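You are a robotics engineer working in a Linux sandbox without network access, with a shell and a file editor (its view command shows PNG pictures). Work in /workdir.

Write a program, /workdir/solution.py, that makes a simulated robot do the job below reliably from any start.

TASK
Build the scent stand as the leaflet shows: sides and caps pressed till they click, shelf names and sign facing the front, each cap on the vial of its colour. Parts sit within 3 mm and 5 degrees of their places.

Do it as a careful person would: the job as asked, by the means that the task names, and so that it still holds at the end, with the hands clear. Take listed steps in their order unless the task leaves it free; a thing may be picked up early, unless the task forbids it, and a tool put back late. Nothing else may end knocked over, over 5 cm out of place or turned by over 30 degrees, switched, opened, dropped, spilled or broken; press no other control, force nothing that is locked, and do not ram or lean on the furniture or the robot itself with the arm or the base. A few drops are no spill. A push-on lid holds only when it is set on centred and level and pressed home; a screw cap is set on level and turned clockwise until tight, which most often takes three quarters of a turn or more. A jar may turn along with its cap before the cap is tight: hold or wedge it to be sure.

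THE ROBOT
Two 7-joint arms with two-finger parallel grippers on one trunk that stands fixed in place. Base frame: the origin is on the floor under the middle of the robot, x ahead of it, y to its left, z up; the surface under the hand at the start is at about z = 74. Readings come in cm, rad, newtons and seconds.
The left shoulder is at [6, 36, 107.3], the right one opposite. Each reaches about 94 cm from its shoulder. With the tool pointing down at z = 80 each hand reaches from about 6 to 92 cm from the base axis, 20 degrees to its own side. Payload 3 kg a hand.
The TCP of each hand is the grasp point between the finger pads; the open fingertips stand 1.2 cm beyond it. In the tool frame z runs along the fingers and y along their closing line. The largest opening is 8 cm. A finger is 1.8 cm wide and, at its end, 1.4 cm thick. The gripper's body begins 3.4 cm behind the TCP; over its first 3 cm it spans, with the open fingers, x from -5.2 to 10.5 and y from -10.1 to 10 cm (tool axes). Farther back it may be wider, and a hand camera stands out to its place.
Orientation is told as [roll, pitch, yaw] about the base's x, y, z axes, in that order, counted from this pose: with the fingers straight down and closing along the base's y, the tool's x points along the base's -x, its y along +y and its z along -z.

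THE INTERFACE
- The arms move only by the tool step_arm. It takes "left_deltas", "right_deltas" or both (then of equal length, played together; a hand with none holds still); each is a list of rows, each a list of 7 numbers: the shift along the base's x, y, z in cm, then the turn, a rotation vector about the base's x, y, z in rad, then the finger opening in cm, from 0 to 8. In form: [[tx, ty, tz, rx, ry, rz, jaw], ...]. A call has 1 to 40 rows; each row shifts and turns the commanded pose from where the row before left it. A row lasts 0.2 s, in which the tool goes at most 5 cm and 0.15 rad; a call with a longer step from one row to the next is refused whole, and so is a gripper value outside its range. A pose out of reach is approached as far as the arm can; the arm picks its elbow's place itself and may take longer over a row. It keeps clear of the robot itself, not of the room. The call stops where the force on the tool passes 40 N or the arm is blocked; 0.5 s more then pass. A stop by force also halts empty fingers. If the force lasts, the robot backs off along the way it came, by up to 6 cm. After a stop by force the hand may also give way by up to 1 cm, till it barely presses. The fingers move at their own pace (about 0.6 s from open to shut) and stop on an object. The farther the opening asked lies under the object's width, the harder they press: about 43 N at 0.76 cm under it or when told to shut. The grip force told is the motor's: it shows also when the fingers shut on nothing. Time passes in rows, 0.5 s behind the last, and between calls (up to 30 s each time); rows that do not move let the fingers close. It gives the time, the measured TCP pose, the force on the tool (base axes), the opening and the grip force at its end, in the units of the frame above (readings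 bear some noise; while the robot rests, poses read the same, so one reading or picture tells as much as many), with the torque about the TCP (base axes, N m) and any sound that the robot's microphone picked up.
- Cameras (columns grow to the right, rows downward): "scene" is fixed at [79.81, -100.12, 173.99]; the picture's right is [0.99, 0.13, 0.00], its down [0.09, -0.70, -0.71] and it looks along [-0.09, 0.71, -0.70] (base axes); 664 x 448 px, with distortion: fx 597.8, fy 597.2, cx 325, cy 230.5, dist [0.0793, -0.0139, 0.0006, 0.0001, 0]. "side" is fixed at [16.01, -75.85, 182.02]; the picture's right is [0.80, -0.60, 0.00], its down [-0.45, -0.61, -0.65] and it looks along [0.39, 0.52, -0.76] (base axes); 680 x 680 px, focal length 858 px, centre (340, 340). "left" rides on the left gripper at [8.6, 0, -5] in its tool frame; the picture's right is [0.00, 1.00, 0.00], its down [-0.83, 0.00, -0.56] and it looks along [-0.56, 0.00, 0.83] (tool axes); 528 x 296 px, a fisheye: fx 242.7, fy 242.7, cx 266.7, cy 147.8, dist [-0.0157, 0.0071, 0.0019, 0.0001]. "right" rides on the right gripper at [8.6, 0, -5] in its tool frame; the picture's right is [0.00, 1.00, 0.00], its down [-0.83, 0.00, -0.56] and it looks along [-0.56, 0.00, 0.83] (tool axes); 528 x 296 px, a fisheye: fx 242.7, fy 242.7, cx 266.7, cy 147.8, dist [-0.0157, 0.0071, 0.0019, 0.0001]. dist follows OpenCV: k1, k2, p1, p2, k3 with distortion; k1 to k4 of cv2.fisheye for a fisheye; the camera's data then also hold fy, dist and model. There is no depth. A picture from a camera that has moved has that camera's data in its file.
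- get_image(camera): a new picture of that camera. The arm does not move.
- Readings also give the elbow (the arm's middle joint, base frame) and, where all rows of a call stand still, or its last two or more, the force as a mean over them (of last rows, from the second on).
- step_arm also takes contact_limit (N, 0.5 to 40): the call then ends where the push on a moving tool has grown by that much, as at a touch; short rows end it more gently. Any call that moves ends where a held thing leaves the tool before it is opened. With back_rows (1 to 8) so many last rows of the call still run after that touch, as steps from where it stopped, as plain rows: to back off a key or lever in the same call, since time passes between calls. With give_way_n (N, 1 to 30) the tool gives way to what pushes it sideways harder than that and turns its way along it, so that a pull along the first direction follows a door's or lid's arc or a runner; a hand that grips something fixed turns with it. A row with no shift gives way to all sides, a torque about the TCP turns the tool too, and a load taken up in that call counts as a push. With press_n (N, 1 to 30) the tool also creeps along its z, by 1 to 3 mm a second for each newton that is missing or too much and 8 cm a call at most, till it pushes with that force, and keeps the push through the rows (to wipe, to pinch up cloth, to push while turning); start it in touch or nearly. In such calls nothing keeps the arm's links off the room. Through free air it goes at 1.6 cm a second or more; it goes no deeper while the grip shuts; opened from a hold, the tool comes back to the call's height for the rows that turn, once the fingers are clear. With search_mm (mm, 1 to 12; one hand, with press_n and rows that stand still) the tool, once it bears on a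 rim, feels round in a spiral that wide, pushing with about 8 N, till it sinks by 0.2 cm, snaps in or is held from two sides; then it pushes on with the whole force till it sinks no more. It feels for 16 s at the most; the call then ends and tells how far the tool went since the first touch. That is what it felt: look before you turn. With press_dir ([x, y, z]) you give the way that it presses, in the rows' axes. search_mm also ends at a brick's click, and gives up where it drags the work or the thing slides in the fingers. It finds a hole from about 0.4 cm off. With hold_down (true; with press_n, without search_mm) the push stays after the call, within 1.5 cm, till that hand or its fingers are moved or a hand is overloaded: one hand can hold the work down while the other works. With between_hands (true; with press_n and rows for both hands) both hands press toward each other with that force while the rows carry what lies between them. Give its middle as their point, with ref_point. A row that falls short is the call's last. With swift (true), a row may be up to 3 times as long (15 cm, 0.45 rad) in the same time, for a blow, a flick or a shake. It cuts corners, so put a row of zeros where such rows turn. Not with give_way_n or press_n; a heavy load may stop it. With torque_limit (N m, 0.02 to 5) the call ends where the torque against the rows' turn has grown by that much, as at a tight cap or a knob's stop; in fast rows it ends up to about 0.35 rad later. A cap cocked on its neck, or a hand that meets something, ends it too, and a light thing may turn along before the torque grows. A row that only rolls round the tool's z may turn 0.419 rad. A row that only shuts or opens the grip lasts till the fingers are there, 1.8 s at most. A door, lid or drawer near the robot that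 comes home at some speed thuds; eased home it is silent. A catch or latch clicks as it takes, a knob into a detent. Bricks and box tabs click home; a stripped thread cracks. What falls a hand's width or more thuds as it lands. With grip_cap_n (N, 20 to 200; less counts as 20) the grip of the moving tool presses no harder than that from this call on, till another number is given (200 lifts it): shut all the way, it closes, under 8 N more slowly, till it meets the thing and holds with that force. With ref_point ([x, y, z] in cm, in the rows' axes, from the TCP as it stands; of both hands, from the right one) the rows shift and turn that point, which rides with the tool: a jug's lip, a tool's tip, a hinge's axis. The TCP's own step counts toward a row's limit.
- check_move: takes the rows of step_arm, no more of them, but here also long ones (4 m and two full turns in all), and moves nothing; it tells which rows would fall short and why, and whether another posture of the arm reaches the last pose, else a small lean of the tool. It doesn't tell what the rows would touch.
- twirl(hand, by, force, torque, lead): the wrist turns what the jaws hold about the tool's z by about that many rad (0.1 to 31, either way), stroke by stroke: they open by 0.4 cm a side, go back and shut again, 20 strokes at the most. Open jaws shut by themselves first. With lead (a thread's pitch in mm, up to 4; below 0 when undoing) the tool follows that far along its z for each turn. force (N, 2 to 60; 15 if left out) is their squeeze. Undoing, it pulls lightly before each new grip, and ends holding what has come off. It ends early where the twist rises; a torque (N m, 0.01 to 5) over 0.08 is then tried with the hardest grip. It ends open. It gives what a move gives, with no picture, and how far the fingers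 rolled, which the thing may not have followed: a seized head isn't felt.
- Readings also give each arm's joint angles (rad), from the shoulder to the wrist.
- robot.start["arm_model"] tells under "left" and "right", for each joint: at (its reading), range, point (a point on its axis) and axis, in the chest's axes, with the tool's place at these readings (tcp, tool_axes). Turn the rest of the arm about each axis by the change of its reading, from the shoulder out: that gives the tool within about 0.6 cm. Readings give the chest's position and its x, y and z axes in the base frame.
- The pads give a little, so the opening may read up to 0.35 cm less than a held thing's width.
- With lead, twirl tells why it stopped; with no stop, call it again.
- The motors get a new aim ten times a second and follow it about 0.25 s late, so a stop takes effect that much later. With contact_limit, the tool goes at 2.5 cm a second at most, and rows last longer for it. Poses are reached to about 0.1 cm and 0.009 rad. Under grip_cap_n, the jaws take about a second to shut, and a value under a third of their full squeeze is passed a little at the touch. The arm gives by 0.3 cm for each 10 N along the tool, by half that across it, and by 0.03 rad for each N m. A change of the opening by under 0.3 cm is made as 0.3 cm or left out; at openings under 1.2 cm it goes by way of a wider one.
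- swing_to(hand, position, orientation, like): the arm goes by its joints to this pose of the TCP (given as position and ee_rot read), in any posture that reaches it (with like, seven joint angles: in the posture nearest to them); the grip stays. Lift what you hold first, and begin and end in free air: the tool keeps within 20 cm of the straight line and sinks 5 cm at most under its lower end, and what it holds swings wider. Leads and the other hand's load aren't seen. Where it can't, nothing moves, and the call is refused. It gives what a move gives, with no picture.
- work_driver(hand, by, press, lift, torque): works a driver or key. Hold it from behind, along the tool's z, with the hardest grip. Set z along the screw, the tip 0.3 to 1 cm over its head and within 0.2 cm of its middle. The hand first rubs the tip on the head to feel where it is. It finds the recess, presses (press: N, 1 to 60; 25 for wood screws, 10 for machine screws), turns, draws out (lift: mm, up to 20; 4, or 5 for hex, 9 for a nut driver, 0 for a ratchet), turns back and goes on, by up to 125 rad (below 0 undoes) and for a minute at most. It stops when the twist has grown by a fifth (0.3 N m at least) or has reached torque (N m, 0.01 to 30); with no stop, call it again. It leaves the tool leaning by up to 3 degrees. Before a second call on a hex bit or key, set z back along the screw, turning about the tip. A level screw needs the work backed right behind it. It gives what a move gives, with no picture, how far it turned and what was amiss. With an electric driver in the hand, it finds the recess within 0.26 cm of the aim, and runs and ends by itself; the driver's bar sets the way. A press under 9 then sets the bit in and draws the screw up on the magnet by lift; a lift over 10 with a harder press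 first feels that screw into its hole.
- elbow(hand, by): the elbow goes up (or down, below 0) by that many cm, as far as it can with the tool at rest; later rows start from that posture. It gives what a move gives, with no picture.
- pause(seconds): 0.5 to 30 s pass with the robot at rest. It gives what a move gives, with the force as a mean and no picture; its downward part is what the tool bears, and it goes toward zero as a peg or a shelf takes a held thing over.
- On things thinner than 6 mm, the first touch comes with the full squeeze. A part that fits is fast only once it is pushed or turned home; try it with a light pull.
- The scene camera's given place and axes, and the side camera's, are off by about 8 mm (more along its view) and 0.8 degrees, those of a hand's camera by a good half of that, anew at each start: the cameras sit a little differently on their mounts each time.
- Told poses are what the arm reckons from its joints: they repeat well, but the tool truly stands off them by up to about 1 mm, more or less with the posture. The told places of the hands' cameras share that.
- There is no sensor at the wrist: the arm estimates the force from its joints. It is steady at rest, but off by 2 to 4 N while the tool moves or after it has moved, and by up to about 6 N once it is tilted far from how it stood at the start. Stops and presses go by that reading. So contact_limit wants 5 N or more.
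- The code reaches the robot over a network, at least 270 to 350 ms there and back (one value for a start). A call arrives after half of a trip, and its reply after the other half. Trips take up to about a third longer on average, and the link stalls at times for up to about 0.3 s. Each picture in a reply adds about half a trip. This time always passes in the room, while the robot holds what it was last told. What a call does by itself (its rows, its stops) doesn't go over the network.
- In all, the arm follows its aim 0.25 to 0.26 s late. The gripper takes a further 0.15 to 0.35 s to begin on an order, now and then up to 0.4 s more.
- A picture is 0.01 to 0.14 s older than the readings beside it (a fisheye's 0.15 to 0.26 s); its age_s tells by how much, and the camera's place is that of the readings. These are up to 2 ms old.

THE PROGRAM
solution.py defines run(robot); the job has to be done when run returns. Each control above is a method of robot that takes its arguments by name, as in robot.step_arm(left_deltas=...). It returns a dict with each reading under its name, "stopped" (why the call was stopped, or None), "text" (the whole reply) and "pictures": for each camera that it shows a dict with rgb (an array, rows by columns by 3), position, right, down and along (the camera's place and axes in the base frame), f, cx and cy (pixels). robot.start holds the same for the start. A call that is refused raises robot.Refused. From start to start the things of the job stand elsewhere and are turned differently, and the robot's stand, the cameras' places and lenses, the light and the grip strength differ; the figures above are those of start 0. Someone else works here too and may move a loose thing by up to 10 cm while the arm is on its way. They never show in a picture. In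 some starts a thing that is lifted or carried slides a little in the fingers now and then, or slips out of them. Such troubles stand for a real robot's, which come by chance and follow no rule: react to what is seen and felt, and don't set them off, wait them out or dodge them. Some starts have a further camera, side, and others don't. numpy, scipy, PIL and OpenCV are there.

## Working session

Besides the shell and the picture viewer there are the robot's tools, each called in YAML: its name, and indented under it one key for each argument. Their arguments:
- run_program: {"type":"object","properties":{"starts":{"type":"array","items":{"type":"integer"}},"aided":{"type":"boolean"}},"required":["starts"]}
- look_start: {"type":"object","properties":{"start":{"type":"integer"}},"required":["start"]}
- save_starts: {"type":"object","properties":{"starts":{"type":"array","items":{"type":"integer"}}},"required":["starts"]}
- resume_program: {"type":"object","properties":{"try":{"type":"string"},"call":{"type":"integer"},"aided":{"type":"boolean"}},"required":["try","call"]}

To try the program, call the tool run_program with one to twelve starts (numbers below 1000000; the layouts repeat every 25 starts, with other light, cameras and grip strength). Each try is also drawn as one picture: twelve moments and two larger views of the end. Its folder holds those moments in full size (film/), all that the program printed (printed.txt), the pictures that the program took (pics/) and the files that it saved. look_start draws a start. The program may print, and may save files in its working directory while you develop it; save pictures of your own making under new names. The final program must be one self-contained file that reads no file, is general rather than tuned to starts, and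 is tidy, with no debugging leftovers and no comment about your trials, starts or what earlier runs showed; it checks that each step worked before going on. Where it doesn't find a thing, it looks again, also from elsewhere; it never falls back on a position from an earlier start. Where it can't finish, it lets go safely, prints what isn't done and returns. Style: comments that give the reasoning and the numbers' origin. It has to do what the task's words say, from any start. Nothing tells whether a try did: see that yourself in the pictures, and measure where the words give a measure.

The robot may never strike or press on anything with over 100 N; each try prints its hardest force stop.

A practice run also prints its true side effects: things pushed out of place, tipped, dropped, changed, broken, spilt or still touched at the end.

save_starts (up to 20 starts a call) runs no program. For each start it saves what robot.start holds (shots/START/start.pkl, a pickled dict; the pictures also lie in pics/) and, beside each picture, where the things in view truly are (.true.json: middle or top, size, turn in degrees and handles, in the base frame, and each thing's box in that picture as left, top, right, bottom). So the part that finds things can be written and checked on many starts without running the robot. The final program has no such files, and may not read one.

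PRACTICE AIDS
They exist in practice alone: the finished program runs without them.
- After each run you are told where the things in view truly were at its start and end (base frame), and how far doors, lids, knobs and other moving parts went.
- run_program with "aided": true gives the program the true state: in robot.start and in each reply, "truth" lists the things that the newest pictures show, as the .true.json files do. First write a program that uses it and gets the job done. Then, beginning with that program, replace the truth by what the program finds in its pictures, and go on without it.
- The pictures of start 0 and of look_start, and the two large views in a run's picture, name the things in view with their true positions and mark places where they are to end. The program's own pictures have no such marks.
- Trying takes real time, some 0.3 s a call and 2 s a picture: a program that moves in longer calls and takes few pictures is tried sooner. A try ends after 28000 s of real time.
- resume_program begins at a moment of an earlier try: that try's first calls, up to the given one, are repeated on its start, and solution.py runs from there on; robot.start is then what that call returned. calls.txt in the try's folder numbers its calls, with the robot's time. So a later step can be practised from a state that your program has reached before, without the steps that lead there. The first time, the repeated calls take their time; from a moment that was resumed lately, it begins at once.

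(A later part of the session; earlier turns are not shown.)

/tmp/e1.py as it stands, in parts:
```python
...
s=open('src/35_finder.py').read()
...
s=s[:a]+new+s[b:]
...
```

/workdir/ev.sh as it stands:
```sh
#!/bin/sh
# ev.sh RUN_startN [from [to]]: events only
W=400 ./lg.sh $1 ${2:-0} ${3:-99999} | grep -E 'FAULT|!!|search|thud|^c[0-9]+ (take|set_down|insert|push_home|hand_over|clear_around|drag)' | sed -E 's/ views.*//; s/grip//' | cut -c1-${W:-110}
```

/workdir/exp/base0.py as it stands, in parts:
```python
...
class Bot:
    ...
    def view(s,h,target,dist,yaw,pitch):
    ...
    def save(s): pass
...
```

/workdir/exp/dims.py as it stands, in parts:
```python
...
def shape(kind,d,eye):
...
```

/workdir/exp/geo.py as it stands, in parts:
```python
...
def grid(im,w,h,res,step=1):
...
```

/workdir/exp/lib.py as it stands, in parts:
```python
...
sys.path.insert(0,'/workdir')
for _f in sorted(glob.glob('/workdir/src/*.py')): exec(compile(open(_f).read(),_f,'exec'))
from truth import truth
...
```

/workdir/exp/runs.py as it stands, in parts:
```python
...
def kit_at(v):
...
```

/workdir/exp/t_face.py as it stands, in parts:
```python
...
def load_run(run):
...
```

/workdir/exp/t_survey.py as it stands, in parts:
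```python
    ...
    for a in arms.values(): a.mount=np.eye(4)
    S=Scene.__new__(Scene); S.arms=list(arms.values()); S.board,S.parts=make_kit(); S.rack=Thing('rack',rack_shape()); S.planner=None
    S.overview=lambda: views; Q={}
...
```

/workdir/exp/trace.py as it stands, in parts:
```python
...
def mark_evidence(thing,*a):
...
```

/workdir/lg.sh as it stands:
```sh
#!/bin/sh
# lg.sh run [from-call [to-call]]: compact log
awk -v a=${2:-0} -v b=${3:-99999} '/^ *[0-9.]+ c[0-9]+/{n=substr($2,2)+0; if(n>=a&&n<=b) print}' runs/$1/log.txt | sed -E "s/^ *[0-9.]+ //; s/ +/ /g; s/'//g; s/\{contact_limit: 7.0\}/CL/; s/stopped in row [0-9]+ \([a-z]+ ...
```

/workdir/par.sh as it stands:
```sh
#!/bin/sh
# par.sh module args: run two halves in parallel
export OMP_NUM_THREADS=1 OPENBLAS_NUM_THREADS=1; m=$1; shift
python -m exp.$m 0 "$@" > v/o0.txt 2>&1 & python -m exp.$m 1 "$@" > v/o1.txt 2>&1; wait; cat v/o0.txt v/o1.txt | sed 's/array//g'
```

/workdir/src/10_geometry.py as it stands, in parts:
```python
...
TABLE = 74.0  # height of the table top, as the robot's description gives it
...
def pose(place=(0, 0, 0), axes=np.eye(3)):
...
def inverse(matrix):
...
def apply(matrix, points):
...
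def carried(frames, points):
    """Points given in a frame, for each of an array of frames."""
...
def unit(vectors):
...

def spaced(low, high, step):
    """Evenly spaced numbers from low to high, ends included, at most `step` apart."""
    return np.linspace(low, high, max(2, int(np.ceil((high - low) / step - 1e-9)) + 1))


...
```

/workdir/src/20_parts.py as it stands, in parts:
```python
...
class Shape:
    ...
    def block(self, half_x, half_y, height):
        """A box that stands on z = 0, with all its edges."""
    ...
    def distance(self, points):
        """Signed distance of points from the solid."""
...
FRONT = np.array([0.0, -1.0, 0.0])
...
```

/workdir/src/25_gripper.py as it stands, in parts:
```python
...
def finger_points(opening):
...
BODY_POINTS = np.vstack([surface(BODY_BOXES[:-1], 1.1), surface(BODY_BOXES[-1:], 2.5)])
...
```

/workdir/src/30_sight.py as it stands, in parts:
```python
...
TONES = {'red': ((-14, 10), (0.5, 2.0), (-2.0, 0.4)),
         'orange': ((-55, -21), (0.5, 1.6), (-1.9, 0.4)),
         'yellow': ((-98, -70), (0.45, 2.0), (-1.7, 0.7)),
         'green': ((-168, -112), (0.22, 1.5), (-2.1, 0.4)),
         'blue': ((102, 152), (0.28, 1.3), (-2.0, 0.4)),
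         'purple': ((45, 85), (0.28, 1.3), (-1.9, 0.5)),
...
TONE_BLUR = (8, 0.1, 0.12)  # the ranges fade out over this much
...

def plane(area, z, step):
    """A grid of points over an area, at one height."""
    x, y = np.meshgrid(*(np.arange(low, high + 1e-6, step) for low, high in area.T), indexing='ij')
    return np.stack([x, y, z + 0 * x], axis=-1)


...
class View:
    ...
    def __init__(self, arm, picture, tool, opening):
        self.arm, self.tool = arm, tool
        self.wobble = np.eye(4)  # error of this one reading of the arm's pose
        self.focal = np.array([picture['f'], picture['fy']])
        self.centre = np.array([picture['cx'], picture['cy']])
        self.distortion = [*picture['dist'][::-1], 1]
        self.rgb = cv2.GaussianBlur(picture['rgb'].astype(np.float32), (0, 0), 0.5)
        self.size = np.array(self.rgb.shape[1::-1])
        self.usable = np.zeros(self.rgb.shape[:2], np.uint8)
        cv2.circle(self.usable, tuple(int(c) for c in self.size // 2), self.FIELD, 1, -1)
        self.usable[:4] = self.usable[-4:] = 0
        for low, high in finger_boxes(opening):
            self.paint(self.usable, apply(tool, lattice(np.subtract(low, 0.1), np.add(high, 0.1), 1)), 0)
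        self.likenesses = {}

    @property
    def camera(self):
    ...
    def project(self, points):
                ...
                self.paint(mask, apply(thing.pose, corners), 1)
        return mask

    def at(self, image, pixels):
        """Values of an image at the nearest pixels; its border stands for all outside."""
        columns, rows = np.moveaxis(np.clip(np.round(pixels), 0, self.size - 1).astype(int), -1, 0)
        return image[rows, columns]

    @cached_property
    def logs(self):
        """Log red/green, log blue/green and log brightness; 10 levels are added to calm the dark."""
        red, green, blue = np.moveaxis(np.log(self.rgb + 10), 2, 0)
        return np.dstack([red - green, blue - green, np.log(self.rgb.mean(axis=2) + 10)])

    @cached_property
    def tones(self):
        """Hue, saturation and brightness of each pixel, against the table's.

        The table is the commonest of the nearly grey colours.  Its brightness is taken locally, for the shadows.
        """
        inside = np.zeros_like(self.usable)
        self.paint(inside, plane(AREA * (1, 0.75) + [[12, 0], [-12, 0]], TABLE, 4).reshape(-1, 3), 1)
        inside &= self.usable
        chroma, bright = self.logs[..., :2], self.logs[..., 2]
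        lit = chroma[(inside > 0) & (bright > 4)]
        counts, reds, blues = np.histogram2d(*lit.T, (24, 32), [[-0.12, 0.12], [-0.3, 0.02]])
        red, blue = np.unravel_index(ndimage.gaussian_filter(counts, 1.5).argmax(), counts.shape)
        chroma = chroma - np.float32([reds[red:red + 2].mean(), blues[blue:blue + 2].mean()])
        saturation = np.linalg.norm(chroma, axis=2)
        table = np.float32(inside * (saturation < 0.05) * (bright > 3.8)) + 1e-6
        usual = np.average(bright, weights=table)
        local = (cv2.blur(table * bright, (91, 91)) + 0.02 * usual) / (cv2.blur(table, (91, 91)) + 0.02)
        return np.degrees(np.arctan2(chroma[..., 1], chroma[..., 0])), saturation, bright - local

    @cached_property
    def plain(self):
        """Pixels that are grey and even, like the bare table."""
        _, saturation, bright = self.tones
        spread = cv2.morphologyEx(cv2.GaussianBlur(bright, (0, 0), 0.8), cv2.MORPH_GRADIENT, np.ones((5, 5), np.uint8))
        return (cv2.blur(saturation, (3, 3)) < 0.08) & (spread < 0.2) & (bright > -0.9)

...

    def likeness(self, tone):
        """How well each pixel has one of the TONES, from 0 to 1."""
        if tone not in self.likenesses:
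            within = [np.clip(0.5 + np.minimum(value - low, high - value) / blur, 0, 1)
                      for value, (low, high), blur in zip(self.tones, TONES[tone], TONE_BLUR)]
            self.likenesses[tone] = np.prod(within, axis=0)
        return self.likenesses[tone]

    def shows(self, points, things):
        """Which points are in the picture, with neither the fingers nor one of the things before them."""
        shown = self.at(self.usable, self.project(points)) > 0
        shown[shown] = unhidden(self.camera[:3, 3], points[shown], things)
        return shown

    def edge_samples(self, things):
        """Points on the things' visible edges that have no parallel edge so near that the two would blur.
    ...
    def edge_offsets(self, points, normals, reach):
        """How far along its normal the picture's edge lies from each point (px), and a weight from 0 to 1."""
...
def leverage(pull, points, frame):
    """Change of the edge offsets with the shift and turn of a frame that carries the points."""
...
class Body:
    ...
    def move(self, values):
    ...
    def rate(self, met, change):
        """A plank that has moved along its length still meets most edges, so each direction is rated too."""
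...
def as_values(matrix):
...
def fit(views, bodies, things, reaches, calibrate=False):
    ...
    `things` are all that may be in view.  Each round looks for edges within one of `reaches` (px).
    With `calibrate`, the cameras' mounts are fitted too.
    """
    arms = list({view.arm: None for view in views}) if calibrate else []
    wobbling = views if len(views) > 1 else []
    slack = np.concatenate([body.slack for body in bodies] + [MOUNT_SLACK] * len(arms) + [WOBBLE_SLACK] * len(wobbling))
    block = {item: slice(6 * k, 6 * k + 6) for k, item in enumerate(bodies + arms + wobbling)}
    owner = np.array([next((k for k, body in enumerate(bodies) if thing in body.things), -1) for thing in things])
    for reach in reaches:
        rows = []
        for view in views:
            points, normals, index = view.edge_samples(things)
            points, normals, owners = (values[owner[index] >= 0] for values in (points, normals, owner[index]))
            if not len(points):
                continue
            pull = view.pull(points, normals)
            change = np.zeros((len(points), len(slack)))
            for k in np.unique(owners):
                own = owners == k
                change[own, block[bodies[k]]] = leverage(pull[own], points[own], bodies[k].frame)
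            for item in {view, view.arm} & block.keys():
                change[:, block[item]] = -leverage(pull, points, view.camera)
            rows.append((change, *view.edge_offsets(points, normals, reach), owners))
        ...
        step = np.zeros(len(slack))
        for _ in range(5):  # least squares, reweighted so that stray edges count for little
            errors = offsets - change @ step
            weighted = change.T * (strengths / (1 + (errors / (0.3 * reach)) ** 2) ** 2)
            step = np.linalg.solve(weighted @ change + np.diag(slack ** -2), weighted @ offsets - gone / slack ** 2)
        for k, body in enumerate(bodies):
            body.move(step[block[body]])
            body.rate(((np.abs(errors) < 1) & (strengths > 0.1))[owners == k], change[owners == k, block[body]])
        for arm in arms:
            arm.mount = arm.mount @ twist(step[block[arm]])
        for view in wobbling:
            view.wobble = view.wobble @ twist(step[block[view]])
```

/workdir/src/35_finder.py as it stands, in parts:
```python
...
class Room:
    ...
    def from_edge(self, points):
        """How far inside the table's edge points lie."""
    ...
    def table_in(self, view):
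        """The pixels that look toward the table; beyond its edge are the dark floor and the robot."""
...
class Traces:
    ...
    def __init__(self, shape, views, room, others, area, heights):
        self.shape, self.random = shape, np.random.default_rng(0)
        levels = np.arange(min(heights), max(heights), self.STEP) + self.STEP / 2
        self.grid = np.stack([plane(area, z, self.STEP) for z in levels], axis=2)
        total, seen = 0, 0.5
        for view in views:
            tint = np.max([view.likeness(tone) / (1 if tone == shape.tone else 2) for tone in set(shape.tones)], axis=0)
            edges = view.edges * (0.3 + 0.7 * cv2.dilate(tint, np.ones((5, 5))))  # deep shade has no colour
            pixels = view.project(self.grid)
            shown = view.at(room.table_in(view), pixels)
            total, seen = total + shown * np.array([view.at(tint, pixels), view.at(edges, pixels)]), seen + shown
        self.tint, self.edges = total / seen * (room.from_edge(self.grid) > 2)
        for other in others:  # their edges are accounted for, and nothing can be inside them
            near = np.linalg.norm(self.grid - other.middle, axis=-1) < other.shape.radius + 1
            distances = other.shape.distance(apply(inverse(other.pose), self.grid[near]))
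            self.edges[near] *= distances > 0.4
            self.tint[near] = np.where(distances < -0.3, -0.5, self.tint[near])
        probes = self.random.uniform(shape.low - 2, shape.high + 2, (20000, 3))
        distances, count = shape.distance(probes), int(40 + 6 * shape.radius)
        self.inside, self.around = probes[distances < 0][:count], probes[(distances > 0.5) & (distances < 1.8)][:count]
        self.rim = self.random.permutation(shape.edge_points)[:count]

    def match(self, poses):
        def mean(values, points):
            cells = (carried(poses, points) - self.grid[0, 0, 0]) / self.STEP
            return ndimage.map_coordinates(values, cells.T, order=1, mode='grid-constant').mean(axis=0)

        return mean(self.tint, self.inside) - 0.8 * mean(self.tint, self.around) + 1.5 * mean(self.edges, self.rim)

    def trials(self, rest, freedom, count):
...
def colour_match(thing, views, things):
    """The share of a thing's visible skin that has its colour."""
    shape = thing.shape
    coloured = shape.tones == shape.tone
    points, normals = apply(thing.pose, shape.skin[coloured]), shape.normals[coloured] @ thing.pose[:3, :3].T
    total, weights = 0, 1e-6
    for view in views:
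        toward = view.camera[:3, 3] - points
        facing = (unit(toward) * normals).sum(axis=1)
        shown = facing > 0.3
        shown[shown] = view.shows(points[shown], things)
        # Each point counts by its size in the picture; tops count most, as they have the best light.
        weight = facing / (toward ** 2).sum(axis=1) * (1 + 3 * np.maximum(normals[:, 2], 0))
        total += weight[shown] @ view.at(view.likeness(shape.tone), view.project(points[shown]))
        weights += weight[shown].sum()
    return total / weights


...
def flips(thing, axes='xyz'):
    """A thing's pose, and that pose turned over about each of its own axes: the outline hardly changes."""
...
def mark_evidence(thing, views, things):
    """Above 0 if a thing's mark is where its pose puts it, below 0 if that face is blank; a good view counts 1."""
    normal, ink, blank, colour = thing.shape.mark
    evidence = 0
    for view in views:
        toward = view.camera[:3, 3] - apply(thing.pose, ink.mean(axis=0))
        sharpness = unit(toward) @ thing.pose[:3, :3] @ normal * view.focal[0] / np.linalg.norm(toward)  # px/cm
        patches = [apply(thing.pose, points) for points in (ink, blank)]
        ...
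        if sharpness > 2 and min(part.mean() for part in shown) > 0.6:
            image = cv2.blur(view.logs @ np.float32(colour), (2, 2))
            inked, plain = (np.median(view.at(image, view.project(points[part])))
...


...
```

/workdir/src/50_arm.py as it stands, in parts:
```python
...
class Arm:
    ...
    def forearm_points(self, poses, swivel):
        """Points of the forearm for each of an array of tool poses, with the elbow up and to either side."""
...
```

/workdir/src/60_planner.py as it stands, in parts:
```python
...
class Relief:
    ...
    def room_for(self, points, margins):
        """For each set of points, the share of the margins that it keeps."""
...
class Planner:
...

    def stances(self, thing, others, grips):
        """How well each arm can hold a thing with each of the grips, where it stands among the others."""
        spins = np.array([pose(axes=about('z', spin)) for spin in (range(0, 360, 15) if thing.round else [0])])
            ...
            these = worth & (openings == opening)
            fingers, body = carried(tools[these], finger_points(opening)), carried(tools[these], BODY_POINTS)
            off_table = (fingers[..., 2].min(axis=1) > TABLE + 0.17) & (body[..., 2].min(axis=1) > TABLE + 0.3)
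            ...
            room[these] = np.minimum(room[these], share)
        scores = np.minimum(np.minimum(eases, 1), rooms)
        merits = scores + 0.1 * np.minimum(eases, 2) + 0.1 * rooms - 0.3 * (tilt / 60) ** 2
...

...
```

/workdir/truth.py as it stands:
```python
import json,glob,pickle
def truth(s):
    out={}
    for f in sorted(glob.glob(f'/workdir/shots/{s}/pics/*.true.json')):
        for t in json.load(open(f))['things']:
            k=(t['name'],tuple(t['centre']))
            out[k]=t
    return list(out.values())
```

```bash
cd /workdir && cp -r src exp/src_034 && grep -n "likeness\|\.tones\|\.logs" src/*.py exp/trace.py | cut -c1-170 && python - <<'E'
from exp.sub import *
sub('10_geometry.py','''def spaced(low, high, step):
''','''def in_batches(function, items, size, *arguments):
    """A function of an array, worked out for some items at a time to spare memory."""
    return np.concatenate([function(items[first:first + size], *arguments) for first in range(0, len(items) or 1, size)])


def spaced(low, high, step):
'''.replace('''    return np.concatenate([function(items[first:first + size], *arguments) for first in range(0, len(items) or 1, size)])
''','''    return np.concatenate([function(batch, *arguments) for batch in np.split(items, range(size, len(items), size))])
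'''))
f='30_sight.py'
sub(f,'''def plane(area, z, step):
''','''def likeness(tones, tone):
    """How well each of an array of hues, saturations and brightnesses is one of the TONES, from 0 to 1."""
    low, high = np.float32(TONES[tone]).T
    return np.clip(0.5 + np.minimum(tones - low, high - tones) / np.float32(TONE_BLUR), 0, 1).prod(axis=-1)


def plane(area, z, step):
''')
sub(f,'''        self.likenesses = {}
''','')
sub(f,'''    @cached_property
    def logs(self):''','''    def logs(self):''')
sub(f,'''        chroma, bright = self.logs[..., :2], self.logs[..., 2]
''','''        logs = self.logs()
        chroma, bright = logs[..., :2], logs[..., 2]
''')
sub(f,'''        return np.degrees(np.arctan2(chroma[..., 1], chroma[..., 0])), saturation, bright - local
''','''        return np.dstack([np.degrees(np.arctan2(chroma[..., 1], chroma[..., 0])), saturation, bright - local])
''')
sub(f,'''        _, saturation, bright = self.tones
''','''        _, saturation, bright = cv2.split(self.tones)
''')
src=open('src/'+f).read(); a=src.index('    def likeness(self, tone):'); b=src.index('    def shows(self')
open('src/'+f,'w').write(src[:a]+src[b:])
src=open('src/'+f).read(); a=src.index('    for reach in reaches:\n        rows = []'); b=src.index('        for arm in arms:\n            arm.mount = arm.mount @')
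open('src/'+f,'w').write(src[:a]+'''
    def equations(view, reach):
        """For the bodies' edge samples in a view: how their offsets change with the unknowns, what those offsets
        are, how clear the edges are, and whose they are."""
        points, normals, index = view.edge_samples(things)
        points, normals, owners = (values[owner[index] >= 0] for values in (points, normals, owner[index]))
        if not len(points):
            return None
        pull, change = view.pull(points, normals), np.zeros((len(points), len(slack)))
        for k in np.unique(owners):
            own = owners == k
            change[own, block[bodies[k]]] = leverage(pull[own], points[own], bodies[k].frame)
        for item in {view, view.arm} & block.keys():
            change[:, block[item]] = -leverage(pull, points, view.camera)
        return change, *view.edge_offsets(points, normals, reach), owners

    def improve(reach):
        rows = list(zip(*filter(None, (equations(view, reach) for view in views))))
        if not rows:
            return
        change, offsets, strengths, owners = rows = [np.concatenate(part) for part in rows]
        gone = np.concatenate([body.moved for body in bodies] + [as_values(arm.mount) for arm in arms]
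                              + [as_values(view.wobble) for view in wobbling])
        step = np.zeros(len(slack))
        for _ in range(5):  # least squares, reweighted so that stray edges count for little
            errors = offsets - change @ step
            weights = strengths / (1 + (errors / (0.3 * reach)) ** 2) ** 2
            step = np.linalg.solve(change.T * weights @ change + np.diag(slack ** -2),
                                   weights * offsets @ change - gone / slack ** 2)
        for k, body in enumerate(bodies):
            body.move(step[block[body]])
            body.rate(((np.abs(errors) < 1) & (strengths > 0.1))[owners == k], change[owners == k, block[body]])
'''+src[b:].rstrip('\n')+'''

    for reach in reaches:
        improve(reach)


''')
f='35_finder.py'
src=open('src/'+f).read(); a=src.index('        self.grid = np.stack([plane(area, z, self.STEP)'); b=src.index('        probes = self.random.uniform')
open('src/'+f,'w').write(src[:a]+'''        self.grid = np.stack([np.float32(plane(area, z, self.STEP)) for z in levels], axis=2)
        images = {view: self.image(view, room) for view in views}
        self.tint, self.edges = np.moveaxis(in_batches(self.gather, self.grid, 20, images, room, others), -1, 0).copy()
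'''+src[b:])
sub(f,'''    def match(self, poses):
        def mean(values, points):
            cells = (carried(poses, points) - self.grid[0, 0, 0]) / self.STEP
            return ndimage.map_coordinates(values, cells.T, order=1, mode='grid-constant').mean(axis=0)

        return mean(self.tint, self.inside) - 0.8 * mean(self.tint, self.around) + 1.5 * mean(self.edges, self.rim)
''','''    def image(self, view, room):
        """For each pixel that counts: the shape's colour, edges of that colour, and 1."""
        tint = np.max([likeness(view.tones, tone) / (1 if tone == self.shape.tone else 2)
                       for tone in set(self.shape.tones)], axis=0)
        edges = view.edges * (0.3 + 0.7 * cv2.dilate(tint, np.ones((5, 5))))  # deep shade has no colour
        return np.dstack([tint, edges, np.ones_like(tint)]) * room.table_in(view)[..., None]

    @staticmethod
    def gather(points, images, room, others):
        """The mean colour and edges that the images show at some points."""
        sums = sum(view.at(image, view.project(points)) for view, image in images.items())
        means = sums[..., :2] / (sums[..., 2:] + 0.5) * (room.from_edge(points) > 2)[..., None]
        for other in others:  # their edges are accounted for, and nothing can be inside them
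            near = np.linalg.norm(points - other.middle, axis=-1) < other.shape.radius + 1
            distances = other.shape.distance(apply(inverse(other.pose), points[near]))
            means[near] = np.c_[np.where(distances < -0.3, -0.5, means[near, 0]), means[near, 1] * (distances > 0.4)]
        return means

    def match(self, poses):
        """How well each pose has the shape's colour inside, none around, and edges on its own."""
        def mean(batch, values, points):
            cells = (carried(batch, points) - self.grid[0, 0, 0]) / self.STEP
            return ndimage.map_coordinates(values, cells.T, order=1, mode='grid-constant').mean(axis=0)

        terms = (1, self.tint, self.inside), (-0.8, self.tint, self.around), (1.5, self.edges, self.rim)
        return sum(weight * in_batches(mean, poses, 3000, values, points) for weight, values, points in terms)
''')
sub(f,'''view.at(view.likeness(shape.tone), view.project(points[shown]))''','''likeness(view.at(view.tones, view.project(points[shown])), shape.tone)''')
sub(f,'view.logs @ np.float32(colour)','view.logs() @ np.float32(colour)')
f='60_planner.py'
src=open('src/'+f).read(); a=src.index('            fingers, body = carried(tools[these], finger_points(opening))'); b=src.index('        scores = np.minimum(np.minimum(eases, 1), rooms)')
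open('src/'+f,'w').write(src[:a]+'''            rooms[:, these] = in_batches(self.gripper_room, tools[these], 200, opening, around, with_thing)
        for room, ease, arm in zip(rooms, eases, self.arms):
            these = (room > 0) & (ease > 0)
            room[these] = np.minimum(room[these], in_batches(self.forearm_room, tools[these], 200, arm, with_thing))
'''+src[b:])
sub(f,'''    def stances(self, thing, others, grips):
''','''    def gripper_room(self, tools, opening, around, with_thing):
        """The share of its margins that the gripper keeps; only the fingers may come near the thing itself."""
        fingers, body = carried(tools, finger_points(opening)), carried(tools, BODY_POINTS)
        off_table = (fingers[..., 2].min(axis=1) > TABLE + 0.17) & (body[..., 2].min(axis=1) > TABLE + 0.3)
        return off_table * np.minimum(around.room_for(fingers, self.FINGER_MARGINS),
                                      with_thing.room_for(body, self.BODY_MARGINS))

    def forearm_room(self, tools, arm, relief):
        forearm = arm.forearm_points(tools, arm.SWAY)
        return relief.room_for(forearm, self.BODY_MARGINS) * (forearm[..., 2].min(axis=1) > TABLE + 1)

    def stances(self, thing, others, grips):
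''')
E
./build.sh; sed -n '/^def fit/,$p' src/30_sight.py; export OMP_NUM_THREADS=1 OPENBLAS_NUM_THREADS=1; python -m exp.t_mem 034_start200
```

```text
src/20_parts.py:76:        self.skin, self.normals, self.tones = skin[outside], normals[outside], tones[outside]
src/30_sight.py:72:        self.likenesses = {}
src/30_sight.py:116:        chroma, bright = self.logs[..., :2], self.logs[..., 2]
src/30_sight.py:130:        _, saturation, bright = self.tones
src/30_sight.py:140:    def likeness(self, tone):
src/30_sight.py:142:        if tone not in self.likenesses:
src/30_sight.py:144:                      for value, (low, high), blur in zip(self.tones, TONES[tone], TONE_BLUR)]
src/30_sight.py:145:            self.likenesses[tone] = np.prod(within, axis=0)
src/30_sight.py:146:        return self.likenesses[tone]
src/35_finder.py:82:            tint = np.max([view.likeness(tone) / (1 if tone == shape.tone else 2) for tone in set(shape.tones)], axis=0)
src/35_finder.py:151:    coloured = shape.tones == shape.tone
src/35_finder.py:161:        total += weight[shown] @ view.at(view.likeness(shape.tone), view.project(points[shown]))
src/35_finder.py:262:            image = cv2.blur(view.logs @ np.float32(colour), (2, 2))
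2532 solution.py
UNDEFINED {'choice', 'gumbel', 'uniform', 'default_rng', 'permutation'}
def fit(views, bodies, things, reaches, calibrate=False):
    """Move the bodies till their edges lie on the pictures' edges.

    `things` are all that may be in view.  Each round looks for edges within one of `reaches` (px).
    With `calibrate`, the cameras' mounts are fitted too.
    """
    arms = list({view.arm: None for view in views}) if calibrate else []
    wobbling = views if len(views) > 1 else []
    slack = np.concatenate([body.slack for body in bodies] + [MOUNT_SLACK] * len(arms) + [WOBBLE_SLACK] * len(wobbling))
    block = {item: slice(6 * k, 6 * k + 6) for k, item in enumerate(bodies + arms + wobbling)}
    owner = np.array([next((k for k, body in enumerate(bodies) if thing in body.things), -1) for thing in things])

    def equations(view, reach):
        """For the bodies' edge samples in a view: how their offsets change with the unknowns, what those offsets
        are, how clear the edges are, and whose they are."""
        points, normals, index = view.edge_samples(things)
        points, normals, owners = (values[owner[index] >= 0] for values in (points, normals, owner[index]))
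        if not len(points):
            return None
        pull, change = view.pull(points, normals), np.zeros((len(points), len(slack)))
        for k in np.unique(owners):
            own = owners == k
            change[own, block[bodies[k]]] = leverage(pull[own], points[own], bodies[k].frame)
        for item in {view, view.arm} & block.keys():
            change[:, block[item]] = -leverage(pull, points, view.camera)
        return change, *view.edge_offsets(points, normals, reach), owners

    def improve(reach):
        rows = list(zip(*filter(None, (equations(view, reach) for view in views))))
        if not rows:
            return
        change, offsets, strengths, owners = rows = [np.concatenate(part) for part in rows]
        gone = np.concatenate([body.moved for body in bodies] + [as_values(arm.mount) for arm in arms]
                              + [as_values(view.wobble) for view in wobbling])
        step = np.zeros(len(slack))
        for _ in range(5):  # least squares, reweighted so that stray edges count for little
            errors = offsets - change @ step
            weights = strengths / (1 + (errors / (0.3 * reach)) ** 2) ** 2
            step = np.linalg.solve(change.T * weights @ change + np.diag(slack ** -2),
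                                   weights * offsets @ change - gone / slack ** 2)
        for k, body in enumerate(bodies):
            body.move(step[block[body]])
            body.rate(((np.abs(errors) < 1) & (strengths > 0.1))[owners == k], change[owners == k, block[body]])
        for arm in arms:
            arm.mount = arm.mount @ twist(step[block[arm]])
        for view in wobbling:
            view.wobble = view.wobble @ twist(step[block[view]])

    for reach in reaches:
        improve(reach)


rss after import 84
loaded held 36 rss 128 max 128 {}
survey 42s held 82 rss 207 max 281 {'Room.__init__': 28, 'Traces.__init__': 63, 'Traces.trials': 41, 'Traces.match': 9, 'Traces.guesses': 41, 'exp.lib.fit': 79, 'Room.carve': 21, 'Planner.viewpoint': 16}
everywhere left side 0.83 43s held 85 rss 186 max 281 {'Traces.__init__': 80, 'Traces.trials': 49, 'Traces.match': 8, 'Traces.guesses': 49, 'exp.lib.fit': 2}
everywhere brown shelf 0.84 34s held 85 rss 186 max 281 {'Traces.__init__': 80, 'Traces.trials': 49, 'Traces.match': 8, 'Traces.guesses': 49, 'exp.lib.fit': 4}
everywhere blue vial 0.72 35s held 85 rss 186 max 281 {'Traces.__init__': 80, 'Traces.trials': 49, 'Traces.match': 5, 'Traces.guesses': 49, 'exp.lib.fit': 1}
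everywhere orange cap 0.94 27s held 85 rss 186 max 281 {'Traces.__init__': 80, 'Traces.trials': 49, 'Traces.match': 4, 'Traces.guesses': 49, 'exp.lib.fit': 1}
fallen plans held 86 rss 224 max 281 {'Planner.stances': 31, 'Planner.hand_over': 12, 'Planner.dragging': 35}
planning 25s held 90 rss 237 max 281 {'Planner.stances': 31, 'Planner.staging': 40, 'exp.lib.beneath': 7}
```

```bash
cd /workdir && python - <<'E'
from exp.sub import *
sub('30_sight.py','''        rows = list(zip(*filter(None, (equations(view, reach) for view in views))))
        if not rows:
            return
        change, offsets, strengths, owners = rows = [np.concatenate(part) for part in rows]
''','''        stacked = [np.concatenate(part) for part in zip(*filter(None, (equations(view, reach) for view in views)))]
        if not stacked:
            return
        change, offsets, strengths, owners = stacked
''')
E
./build.sh; sed -i 's/S.planner=None$/S.planner=None; S.shunned=[]/' exp/t_survey.py; ./par.sh t_hard | awk '{g=$0; sub(/.*gap /,"",g); split(g,a," "); if (a[1]>0.5 || $0 !~ /gap/) print; else n++} END{print n" found within 0.5"}'
```

```text
2532 solution.py
UNDEFINED {'gumbel', 'permutation', 'default_rng', 'choice', 'uniform'}
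26_start63 brown 261 ref 0.75 got 0.75 gap 22.5 steady True 10s
22_start15 right 366 ref 0.43 got 0.71 gap 2.6 steady False 12s
26_start4 brown 256 ref 0.76 got 0.76 gap 22.5 steady True 10s
26_start58 brown 264 ref 0.67 got 0.50 gap 22.7 steady True 10s
26_start63 brown 325 ref 0.75 got 0.76 gap 5.1 steady True 10s
17 found within 0.5
```

```bash
cd /workdir && mv runs/034_start208 runs/x034_208; ./par.sh t_survey '034'; export OMP_NUM_THREADS=1 OPENBLAS_NUM_THREADS=1; R=$(ls runs | grep '^02[45]_'); A=$(echo "$R" | awk 'NR%2'); B=$(echo "$R" | awk 'NR%2==0'); (python -m exp.t_prep $A > v/prepA1.txt 2>&1 & python -m exp.t_prep $B > v/prepB1.txt 2>&1; wait); mv runs/x034_208 runs/034_start208; for k in A B; do diff <(sed 's/| [0-9]*s$//' v/prep${k}0.txt) <(sed 's/| [0-9]*s$//' v/prep${k}1.txt); done; echo compared
```

```text
200 minq red vial 0.47 diff purple vial 0.01  32s
202 minq purple vial 0.54 diff orange vial 0.01  34s
204 minq red vial 0.60 diff red cap 0.04  35s
206 minq board 0.56 diff yellow cap 0.03  36s
209 minq red vial 0.49 diff sign 0.00  39s
211 minq red vial 0.66 diff green cap 0.01  37s
201 minq purple vial 0.40 diff yellow cap 0.01  34s
203 minq red vial 0.45 diff orange cap 0.03  35s
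205 minq purple vial 0.59 diff green cap 0.02  36s
207 minq red vial 0.53 diff green vial 0.01  37s
210 minq red vial 0.53 diff blue cap 0.01  35s
compared
```

```bash
cd /workdir && sed -i "s#glob.glob('/workdir/src/\*.py')#glob.glob(__import__('os').environ.get('SRC','/workdir/src')+'/*.py')#" exp/lib.py && grep -n "SRC" exp/lib.py | cut -c1-160 && SRC=/workdir/exp/src_034 ./par.sh t_hard | awk '{g=$0; sub(/.*gap /,"",g); split(g,a," "); if (a[1]>0.5 || $0 !~ /gap/) print; else n++} END{print n" found within 0.5"}'; ./ev.sh 034_start204 | cut -c1-170 | sed -n 1,40p
```

```text
4:for _f in sorted(glob.glob(__import__('os').environ.get('SRC','/workdir/src')+'/*.py')): exec(compile(open(_f).read(),_f,'exec'))
26_start4 brown 634 ref 0.66 got 0.66 gap 22.5 steady True 13s
22_start15 right 366 ref 0.43 got 0.71 gap 2.6 steady False 16s
26_start52 brown 317 ref 0.75 got 0.75 gap 22.5 steady True 14s
26_start58 brown 264 ref 0.67 got 0.43 gap 23.0 steady True 15s
26_start59 brown 398 ref 0.70 got 0.72 gap 22.5 steady True 13s
26_start63 brown 325 ref 0.75 got 0.76 gap 22.0 steady True 14s
26_start7 right 303 ref 0.75 got 0.26 gap 15.8 steady False 19s
15 found within 0.5
c36 take left side left 1.00 h-7 l0 > h-2 l-0 [0 7.8 12.4][55 16 76]
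c43 insert left 1.00 h-7 l0 > h-2 l-0 [0 7.8 12.4][55 16 76]
c53 push_home left side
c62 take right side left 1.00 h-7 l0 > h-2 l-0 [0 7.8 12.4][54 -1 76]
c70 insert left 1.00 h-7 l0 > h-2 l-0 [0 7.8 12.4][54 -1 76]
c80 push_home right side
c87 take brown shelf left 1.00 h-90 l4 > h178 l4 [0 .1 2.2][48 7 78]
c95 insert left 1.00 h-90 l4 > h178 l4 [0 .1 2.2][48 7 78]
c105 take pink shelf left .80 h7 l-8 > h-2 l-8 [0 .1 2.3][54 7 81]
c112 insert left .80 h7 l-8 > h-2 l-8 [0 .1 2.3][54 7 81]
c121 take cream shelf left .80 h-2 l-5 > h-92 l-5 [0 .0 1.4][59 7 84]
c128 insert left .80 h-2 l-5 > h-92 l-5 [0 .0 1.4][59 7 84]
c137 take sign left .67 h1 l-5 > h-90 l-5 [6.0 0 3.6][32 -5 74]
c139 !! take the sign is not where it was
c150 search sign .75 [52.3 -8.0 76.1] up[0 0 1.0]
c156 search sign .74 [52.3 -8.0 76.1] up[0 0 1.0]
c166 take sign left .33 h-179 l-0 > h-59 l25 [-6.0 0 .7][50 2 116]
c175 hand_over left .33 h-179 l-0 > h-59 l25 [-6.0 0 .7][50 2 116]
c183 set_down right .80 h121 l29 > h180 l-15 [-.1 0 3.3][50 30 74]
c200 search sign .79 [50.1 30.1 76.1] up[0 .0 1.0]
c208 search sign .83 [50.1 30.1 76.1] up[0 .0 1.0]
c211 take sign right .48 h0 l10 > h-102 l-59 [0 .0 2.4][50 -2 115]
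c222 !! take the sign has slid in the fingers
c234 search sign .82 [50.1 30.0 76.1] up[0 .0 1.0]
c243 search sign .85 [50.1 30.0 76.1] up[0 0 1.0]
c243 take sign left .80 h180 l10 > h-138 l43 [-3.0 0 2.4][51 2 114]
c252 hand_over left .80 h180 l10 > h-138 l43 [-3.0 0 2.4][51 2 114]
c260 set_down right 1.00 h41 l34 > h90 l-25 [.1 0 3.9][30 5 74]
c262 r [30.07 5.11 86.01] F [1.9 .9 0] open .82 stopped in row 15 (right hand): the held thing left the tool h
c264 !! set_down the sign slipped out of the fingers
c276 search sign .73 [29.8 4.1 76.1] up[0 0 1.0]
c283 search sign .77 [29.9 4.1 76.1] up[0 0 1.0]
c283 take sign left 1.00 h-89 l-20 > h88 l-20 [0 .0 3.0][62 7 89]
c292 insert left 1.00 h-89 l-20 > h88 l-20 [0 .0 3.0][62 7 89]
c301 take orange vial right 1.00 h88 l10 > h-17 l10 [-.1 0 4.0][48 11 78]
c309 insert right 1.00 h88 l10 > h-17 l10 [-.1 0 4.0][48 11 78]
c319 take blue vial right 1.00 h81 l-5 > h-2 l-5 [0 .0 3.6][48 3 78]
c326 insert right 1.00 h81 l-5 > h-2 l-5 [0 .0 3.6][48 3 78]
c335 take red vial right 1.00 h-53 l0 > h-17 l0 [0 .0 3.6][54 11 82]
c343 insert right 1.00 h-53 l0 > h-17 l0 [0 .0 3.6][54 11 82]
```

```bash
cd /workdir && W=330 ./lg.sh 034_start204 137 167; grep -m1 marks runs/034_start204/log.txt | cut -c1-250; ls runs/034_start204/*.jpg | sed -n 14,26p | tr '\n' ' '
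```

```text
c137 fit 137 board+ [.04 .02 -.01] [.1 .1 0] s.76/.68 n546
c137 fit 137 cream shelf [.06 -.10 -.07] [0 .4 -.2] s.70/.58 n174
c137 take sign left .67 h1 l-5 > h-90 l-5 grip[6.0 0 3.6][32 -5 74]
c139 fit 139 sign [.15 .07 -.02] [0 .0 0] s.87/.29 n120
c139 !! take the sign is not where it was
c139 recover
c141 r relax [57.98 -67.98 112.01] F [.6 .4 .7] open 0 
c142 l relax [57.96 68.01 112.03] F [-.2 -.3 -.7] open 3.09 
c142 review 
c150 fit 150 board+ [-.07 -.02 -.10] [.1 -.1 .4] s.80/.76 n1857
c150 seek sign 
c150 search sign .75 [52.3 -8.0 76.1] up[0 0 1.0] views [144, 146, 148, 150]
c156 search sign .74 [52.3 -8.0 76.1] up[0 0 1.0] views [148, 150, 152, 154, 156]
c156 fit 156 sign [0 0 -.03] [.2 0 0] s.95/.90 n754
c156 fit 156 sign [0 0 -.03] [.2 0 0] s.95/.90 n754
c156 fit 156 sign [0 0 -.03] [.2 0 0] s.95/.90 n754
c156 fit 156 sign [0 0 -.03] [.2 0 0] s.95/.90 n754
c166 checks green cap .90/.04, yellow cap .88/.03, purple cap .84/.06, red cap .86/.07, blue cap .86/.05, orange cap .77/.03, green vial .72/.03, yellow vial .66/.03, blue vial .68/.07, cream shelf .51/.14, pink shelf .82/.10, brown shelf .69/.23
c166 marks {sign: [.0, -.3, .0, -.3, -1.4, -.3, .0, -.3, -1.9, -.3, -.7, -.3, -1.9, -2.0, -.7, -2.0, -2.1, -2.0, -.7, -2.0]}
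c166 take sign left .33 h-179 l-0 > h-59 l25 grip[-6.0 0 .7][50 2 116]
 118.3 c36   marks {'board': ['18.8', '-12.8'], 'brown shelf': ['5.8', '0.0'], 'pink shelf': ['6.5', '0.0'], 'cream shelf': ['5.5', '-0.3'], 'sign': ['6.5', '-0.7']}
runs/034_start204/fit121.jpg runs/034_start204/fit123.jpg runs/034_start204/fit130.jpg runs/034_start204/fit137.jpg runs/034_start204/fit139.jpg runs/034_start204/fit150.jpg runs/034_start204/fit156.jpg runs/034_start204/fit170.jpg runs/034_start204/fit191.jpg runs/034_start204/fit208.jpg runs/034_start204/fit214.jpg runs/034_start204/fit243.jpg runs/034_start204/fit247.jpg 
```

View /workdir/runs/034_start204/fit139.jpg

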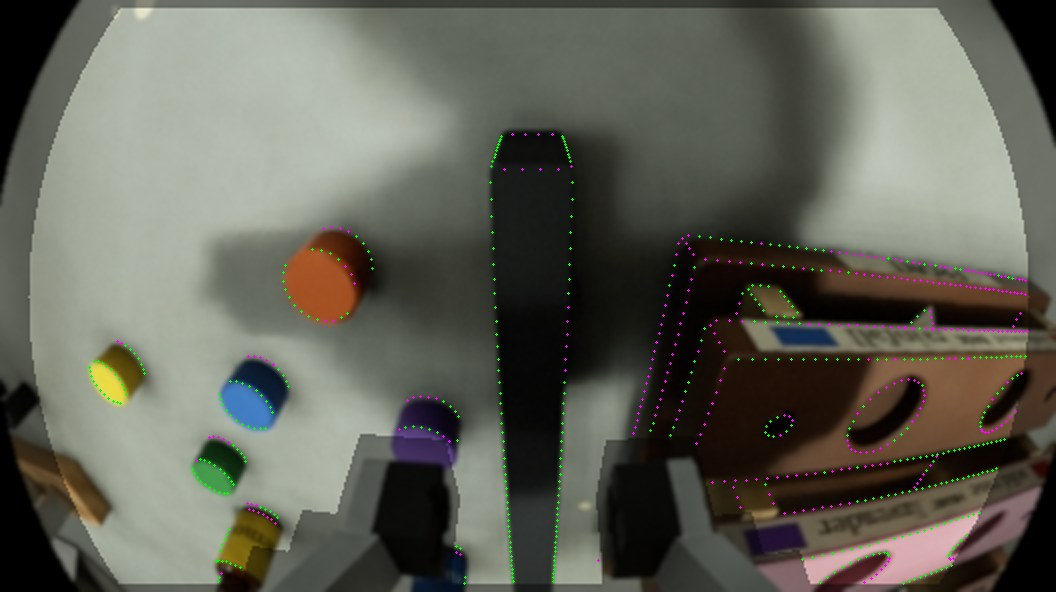

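```bash
cd /workdir && cat > exp/t_sign.py <<'E'
from exp.runs import *
run,a,b=sys.argv[1],int(sys.argv[2]),int(sys.argv[3]); arms,V,D=load_run(run)
kit,things=kit_at(V[int(sys.argv[4])]); t=kit['sign']; tiles=[]
for n,v in V.items():
    if not a<=n<=b: continue
    toward=v.camera[:3,3]-t.middle; sharp=unit(toward)@t.pose[:3,:3]@FRONT*v.focal[0]/np.linalg.norm(toward)
    if sharp<1.5: continue
    xs,zs=np.meshgrid(np.linspace(-11,11,440),np.linspace(4.2,0,84)); P=apply(t.pose,np.stack([xs,0*xs-.9,zs],-1)); px=np.float32(v.project(P))
    im=cv2.remap(v.rgb,px[...,0],px[...,1],cv2.INTER_CUBIC); sh=v.shows(P.reshape(-1,3),things).reshape(xs.shape)
    out=[]
    for way in flips(t)[::2]:
        normal,ink,blank,col=t.shape.mark; image=cv2.blur(v.logs()@np.float32(col),(2,2)); pts=[apply(way,p) for p in(ink,blank)]; s=[v.shows(p,things) for p in pts]
        vals=[np.median(v.at(image,v.project(p[k]))) if k.any() else np.nan for p,k in zip(pts,s)]; out.append('shown %.2f %.2f ink %.0f blank %.0f diff %.2f ev %.1f'%(s[0].mean(),s[1].mean(),np.exp(vals[0])-10,np.exp(vals[1])-10,vals[0]-vals[1],mark_evidence(t.at(way),[v],things)))
    print(n,'sharp %.1f'%sharp,*out,sep=' | ')
    im=np.clip(im*3,0,255); im[~sh,2]=120; cv2.putText(im,str(n),(2,14),0,.5,(255,255,0)); tiles.append(im)
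save('v/sign.png',cv2.resize(np.vstack(tiles),None,fx=1.6,fy=1.6))
E
python -m exp.t_sign 034_start204 0 166 139
```

```text
5 | sharp 1.6 | shown 1.00 1.00 ink 8 blank 10 diff -0.15 ev 0.0 | shown 1.00 1.00 ink 9 blank 17 diff -0.35 ev 0.0
7 | sharp 2.7 | shown 0.55 0.50 ink 7 blank 6 diff 0.08 ev 0.0 | shown 0.47 0.50 ink 6 blank 15 diff -0.42 ev 0.0
14 | sharp 2.8 | shown 0.30 0.57 ink 21 blank 7 diff 0.62 ev 0.0 | shown 0.30 0.53 ink 20 blank 21 diff -0.03 ev 0.0
16 | sharp 2.7 | shown 1.00 0.87 ink 12 blank 7 diff 0.23 ev 0.2 | shown 1.00 0.83 ink 10 blank 15 diff -0.23 ev -0.3
20 | sharp 3.4 | shown 0.00 0.11 ink nan blank 86 diff nan ev 0.0 | shown 0.00 0.00 ink nan blank nan diff nan ev 0.0
22 | sharp 2.0 | shown 0.00 0.99 ink nan blank 10 diff nan ev 0.0 | shown 0.00 0.52 ink nan blank 19 diff nan ev 0.0
25 | sharp 5.9 | shown 0.09 0.50 ink 8 blank 4 diff 0.29 ev 0.0 | shown 0.04 0.50 ink 8 blank 7 diff 0.03 ev 0.0
27 | sharp 6.1 | shown 0.41 0.67 ink 22 blank 7 diff 0.62 ev 0.0 | shown 0.43 0.51 ink 21 blank 32 diff -0.30 ev 0.0
29 | sharp 4.9 | shown 0.00 0.00 ink nan blank nan diff nan ev 0.0 | shown 0.00 0.00 ink nan blank nan diff nan ev 0.0
32 | sharp 6.4 | shown 0.06 0.50 ink 9 blank 3 diff 0.36 ev 0.0 | shown 0.00 0.50 ink nan blank 10 diff nan ev 0.0
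34 | sharp 7.0 | shown 0.61 0.50 ink 22 blank 6 diff 0.67 ev 0.0 | shown 0.45 0.43 ink 19 blank 27 diff -0.24 ev 0.0
36 | sharp 5.7 | shown 0.30 0.48 ink 33 blank 10 diff 0.74 ev 0.0 | shown 0.00 0.17 ink nan blank 33 diff nan ev 0.0
38 | sharp 3.8 | shown 0.00 0.00 ink nan blank nan diff nan ev 0.0 | shown 0.00 0.00 ink nan blank nan diff nan ev 0.0
43 | sharp 4.0 | shown 0.00 0.00 ink nan blank nan diff nan ev 0.0 | shown 0.00 0.00 ink nan blank nan diff nan ev 0.0
45 | sharp 5.1 | shown 0.03 0.00 ink 22 blank nan diff nan ev 0.0 | shown 0.00 0.00 ink nan blank nan diff nan ev 0.0
53 | sharp 5.4 | shown 0.03 0.00 ink 24 blank nan diff nan ev 0.0 | shown 0.00 0.00 ink nan blank nan diff nan ev 0.0
57 | sharp 6.1 | shown 0.43 0.42 ink 22 blank 5 diff 0.75 ev 0.0 | shown 0.07 0.13 ink 17 blank 26 diff -0.27 ev 0.0
65 | sharp 3.6 | shown 0.00 0.00 ink nan blank nan diff nan ev 0.0 | shown 0.00 0.00 ink nan blank nan diff nan ev 0.0
70 | sharp 3.7 | shown 0.00 0.00 ink nan blank nan diff nan ev 0.0 | shown 0.00 0.00 ink nan blank nan diff nan ev 0.0
72 | sharp 2.8 | shown 0.32 0.50 ink 8 blank 7 diff 0.08 ev 0.0 | shown 0.32 0.50 ink 8 blank 14 diff -0.32 ev 0.0
80 | sharp 3.0 | shown 0.32 0.50 ink 4 blank 4 diff -0.06 ev 0.0 | shown 0.32 0.50 ink 3 blank 10 diff -0.44 ev 0.0
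82 | sharp 4.6 | shown 1.00 1.00 ink 6 blank 5 diff 0.03 ev -1.0 | shown 1.00 1.00 ink 4 blank 13 diff -0.50 ev -0.8
90 | sharp 4.3 | shown 0.00 0.00 ink nan blank nan diff nan ev 0.0 | shown 0.00 0.00 ink nan blank nan diff nan ev 0.0
95 | sharp 4.5 | shown 0.00 0.00 ink nan blank nan diff nan ev 0.0 | shown 0.00 0.00 ink nan blank nan diff nan ev 0.0
98 | sharp 8.0 | shown 0.03 0.36 ink 72 blank 8 diff 1.53 ev 0.0 | shown 0.05 0.07 ink 71 blank 28 diff 0.76 ev 0.0
105 | sharp 8.6 | shown 0.05 0.29 ink 48 blank 4 diff 1.39 ev 0.0 | shown 0.03 0.00 ink 64 blank nan diff nan ev 0.0
107 | sharp 4.4 | shown 0.00 0.00 ink nan blank nan diff nan ev 0.0 | shown 0.00 0.00 ink nan blank nan diff nan ev 0.0
112 | sharp 6.9 | shown 0.00 0.00 ink nan blank nan diff nan ev 0.0 | shown 0.00 0.00 ink nan blank nan diff nan ev 0.0
114 | sharp 6.0 | shown 0.49 0.55 ink 15 blank 4 diff 0.55 ev 0.0 | shown 0.52 0.50 ink 15 blank 22 diff -0.24 ev 0.0
121 | sharp 6.3 | shown 0.49 0.51 ink 17 blank 6 diff 0.54 ev 0.0 | shown 0.53 0.50 ink 18 blank 25 diff -0.22 ev 0.0
123 | sharp 5.5 | shown 0.00 0.00 ink nan blank nan diff nan ev 0.0 | shown 0.00 0.00 ink nan blank nan diff nan ev 0.0
128 | sharp 6.6 | shown 0.00 0.00 ink nan blank nan diff nan ev 0.0 | shown 0.00 0.00 ink nan blank nan diff nan ev 0.0
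130 | sharp 4.9 | shown 0.00 0.50 ink nan blank 54 diff nan ev 0.0 | shown 0.00 0.31 ink nan blank 61 diff nan ev 0.0
137 | sharp 5.7 | shown 0.00 0.00 ink nan blank nan diff nan ev 0.0 | shown 0.00 0.00 ink nan blank nan diff nan ev 0.0
159 | sharp 6.2 | shown 1.00 1.00 ink 5 blank 3 diff 0.09 ev -1.2 | shown 0.59 0.50 ink 4 blank 6 diff -0.17 ev 0.0
161 | sharp 4.3 | shown 1.00 1.00 ink 6 blank 4 diff 0.13 ev -0.4 | shown 1.00 1.00 ink 5 blank 14 diff -0.50 ev -0.7
166 | sharp 2.4 | shown 1.00 1.00 ink 6 blank 5 diff 0.06 ev -0.2 | shown 1.00 1.00 ink 6 blank 9 diff -0.16 ev 0.0
```

View /workdir/v/sign.png

```text
read_image /workdir/v/sign.png failed: ret.returncode=1, ret.stderr=b'convert: the picture is 704x4973 pixels; each side may be at most 4096\n'
```

```bash
cd /workdir && sed -i 's/if not a<=n<=b: continue/if n not in eval(sys.argv[5]): continue/' exp/t_sign.py && python -m exp.t_sign 034_start204 0 166 139 "(16,34,57,82,114,159,161,166)" >/dev/null
```

```text
(no output)
```

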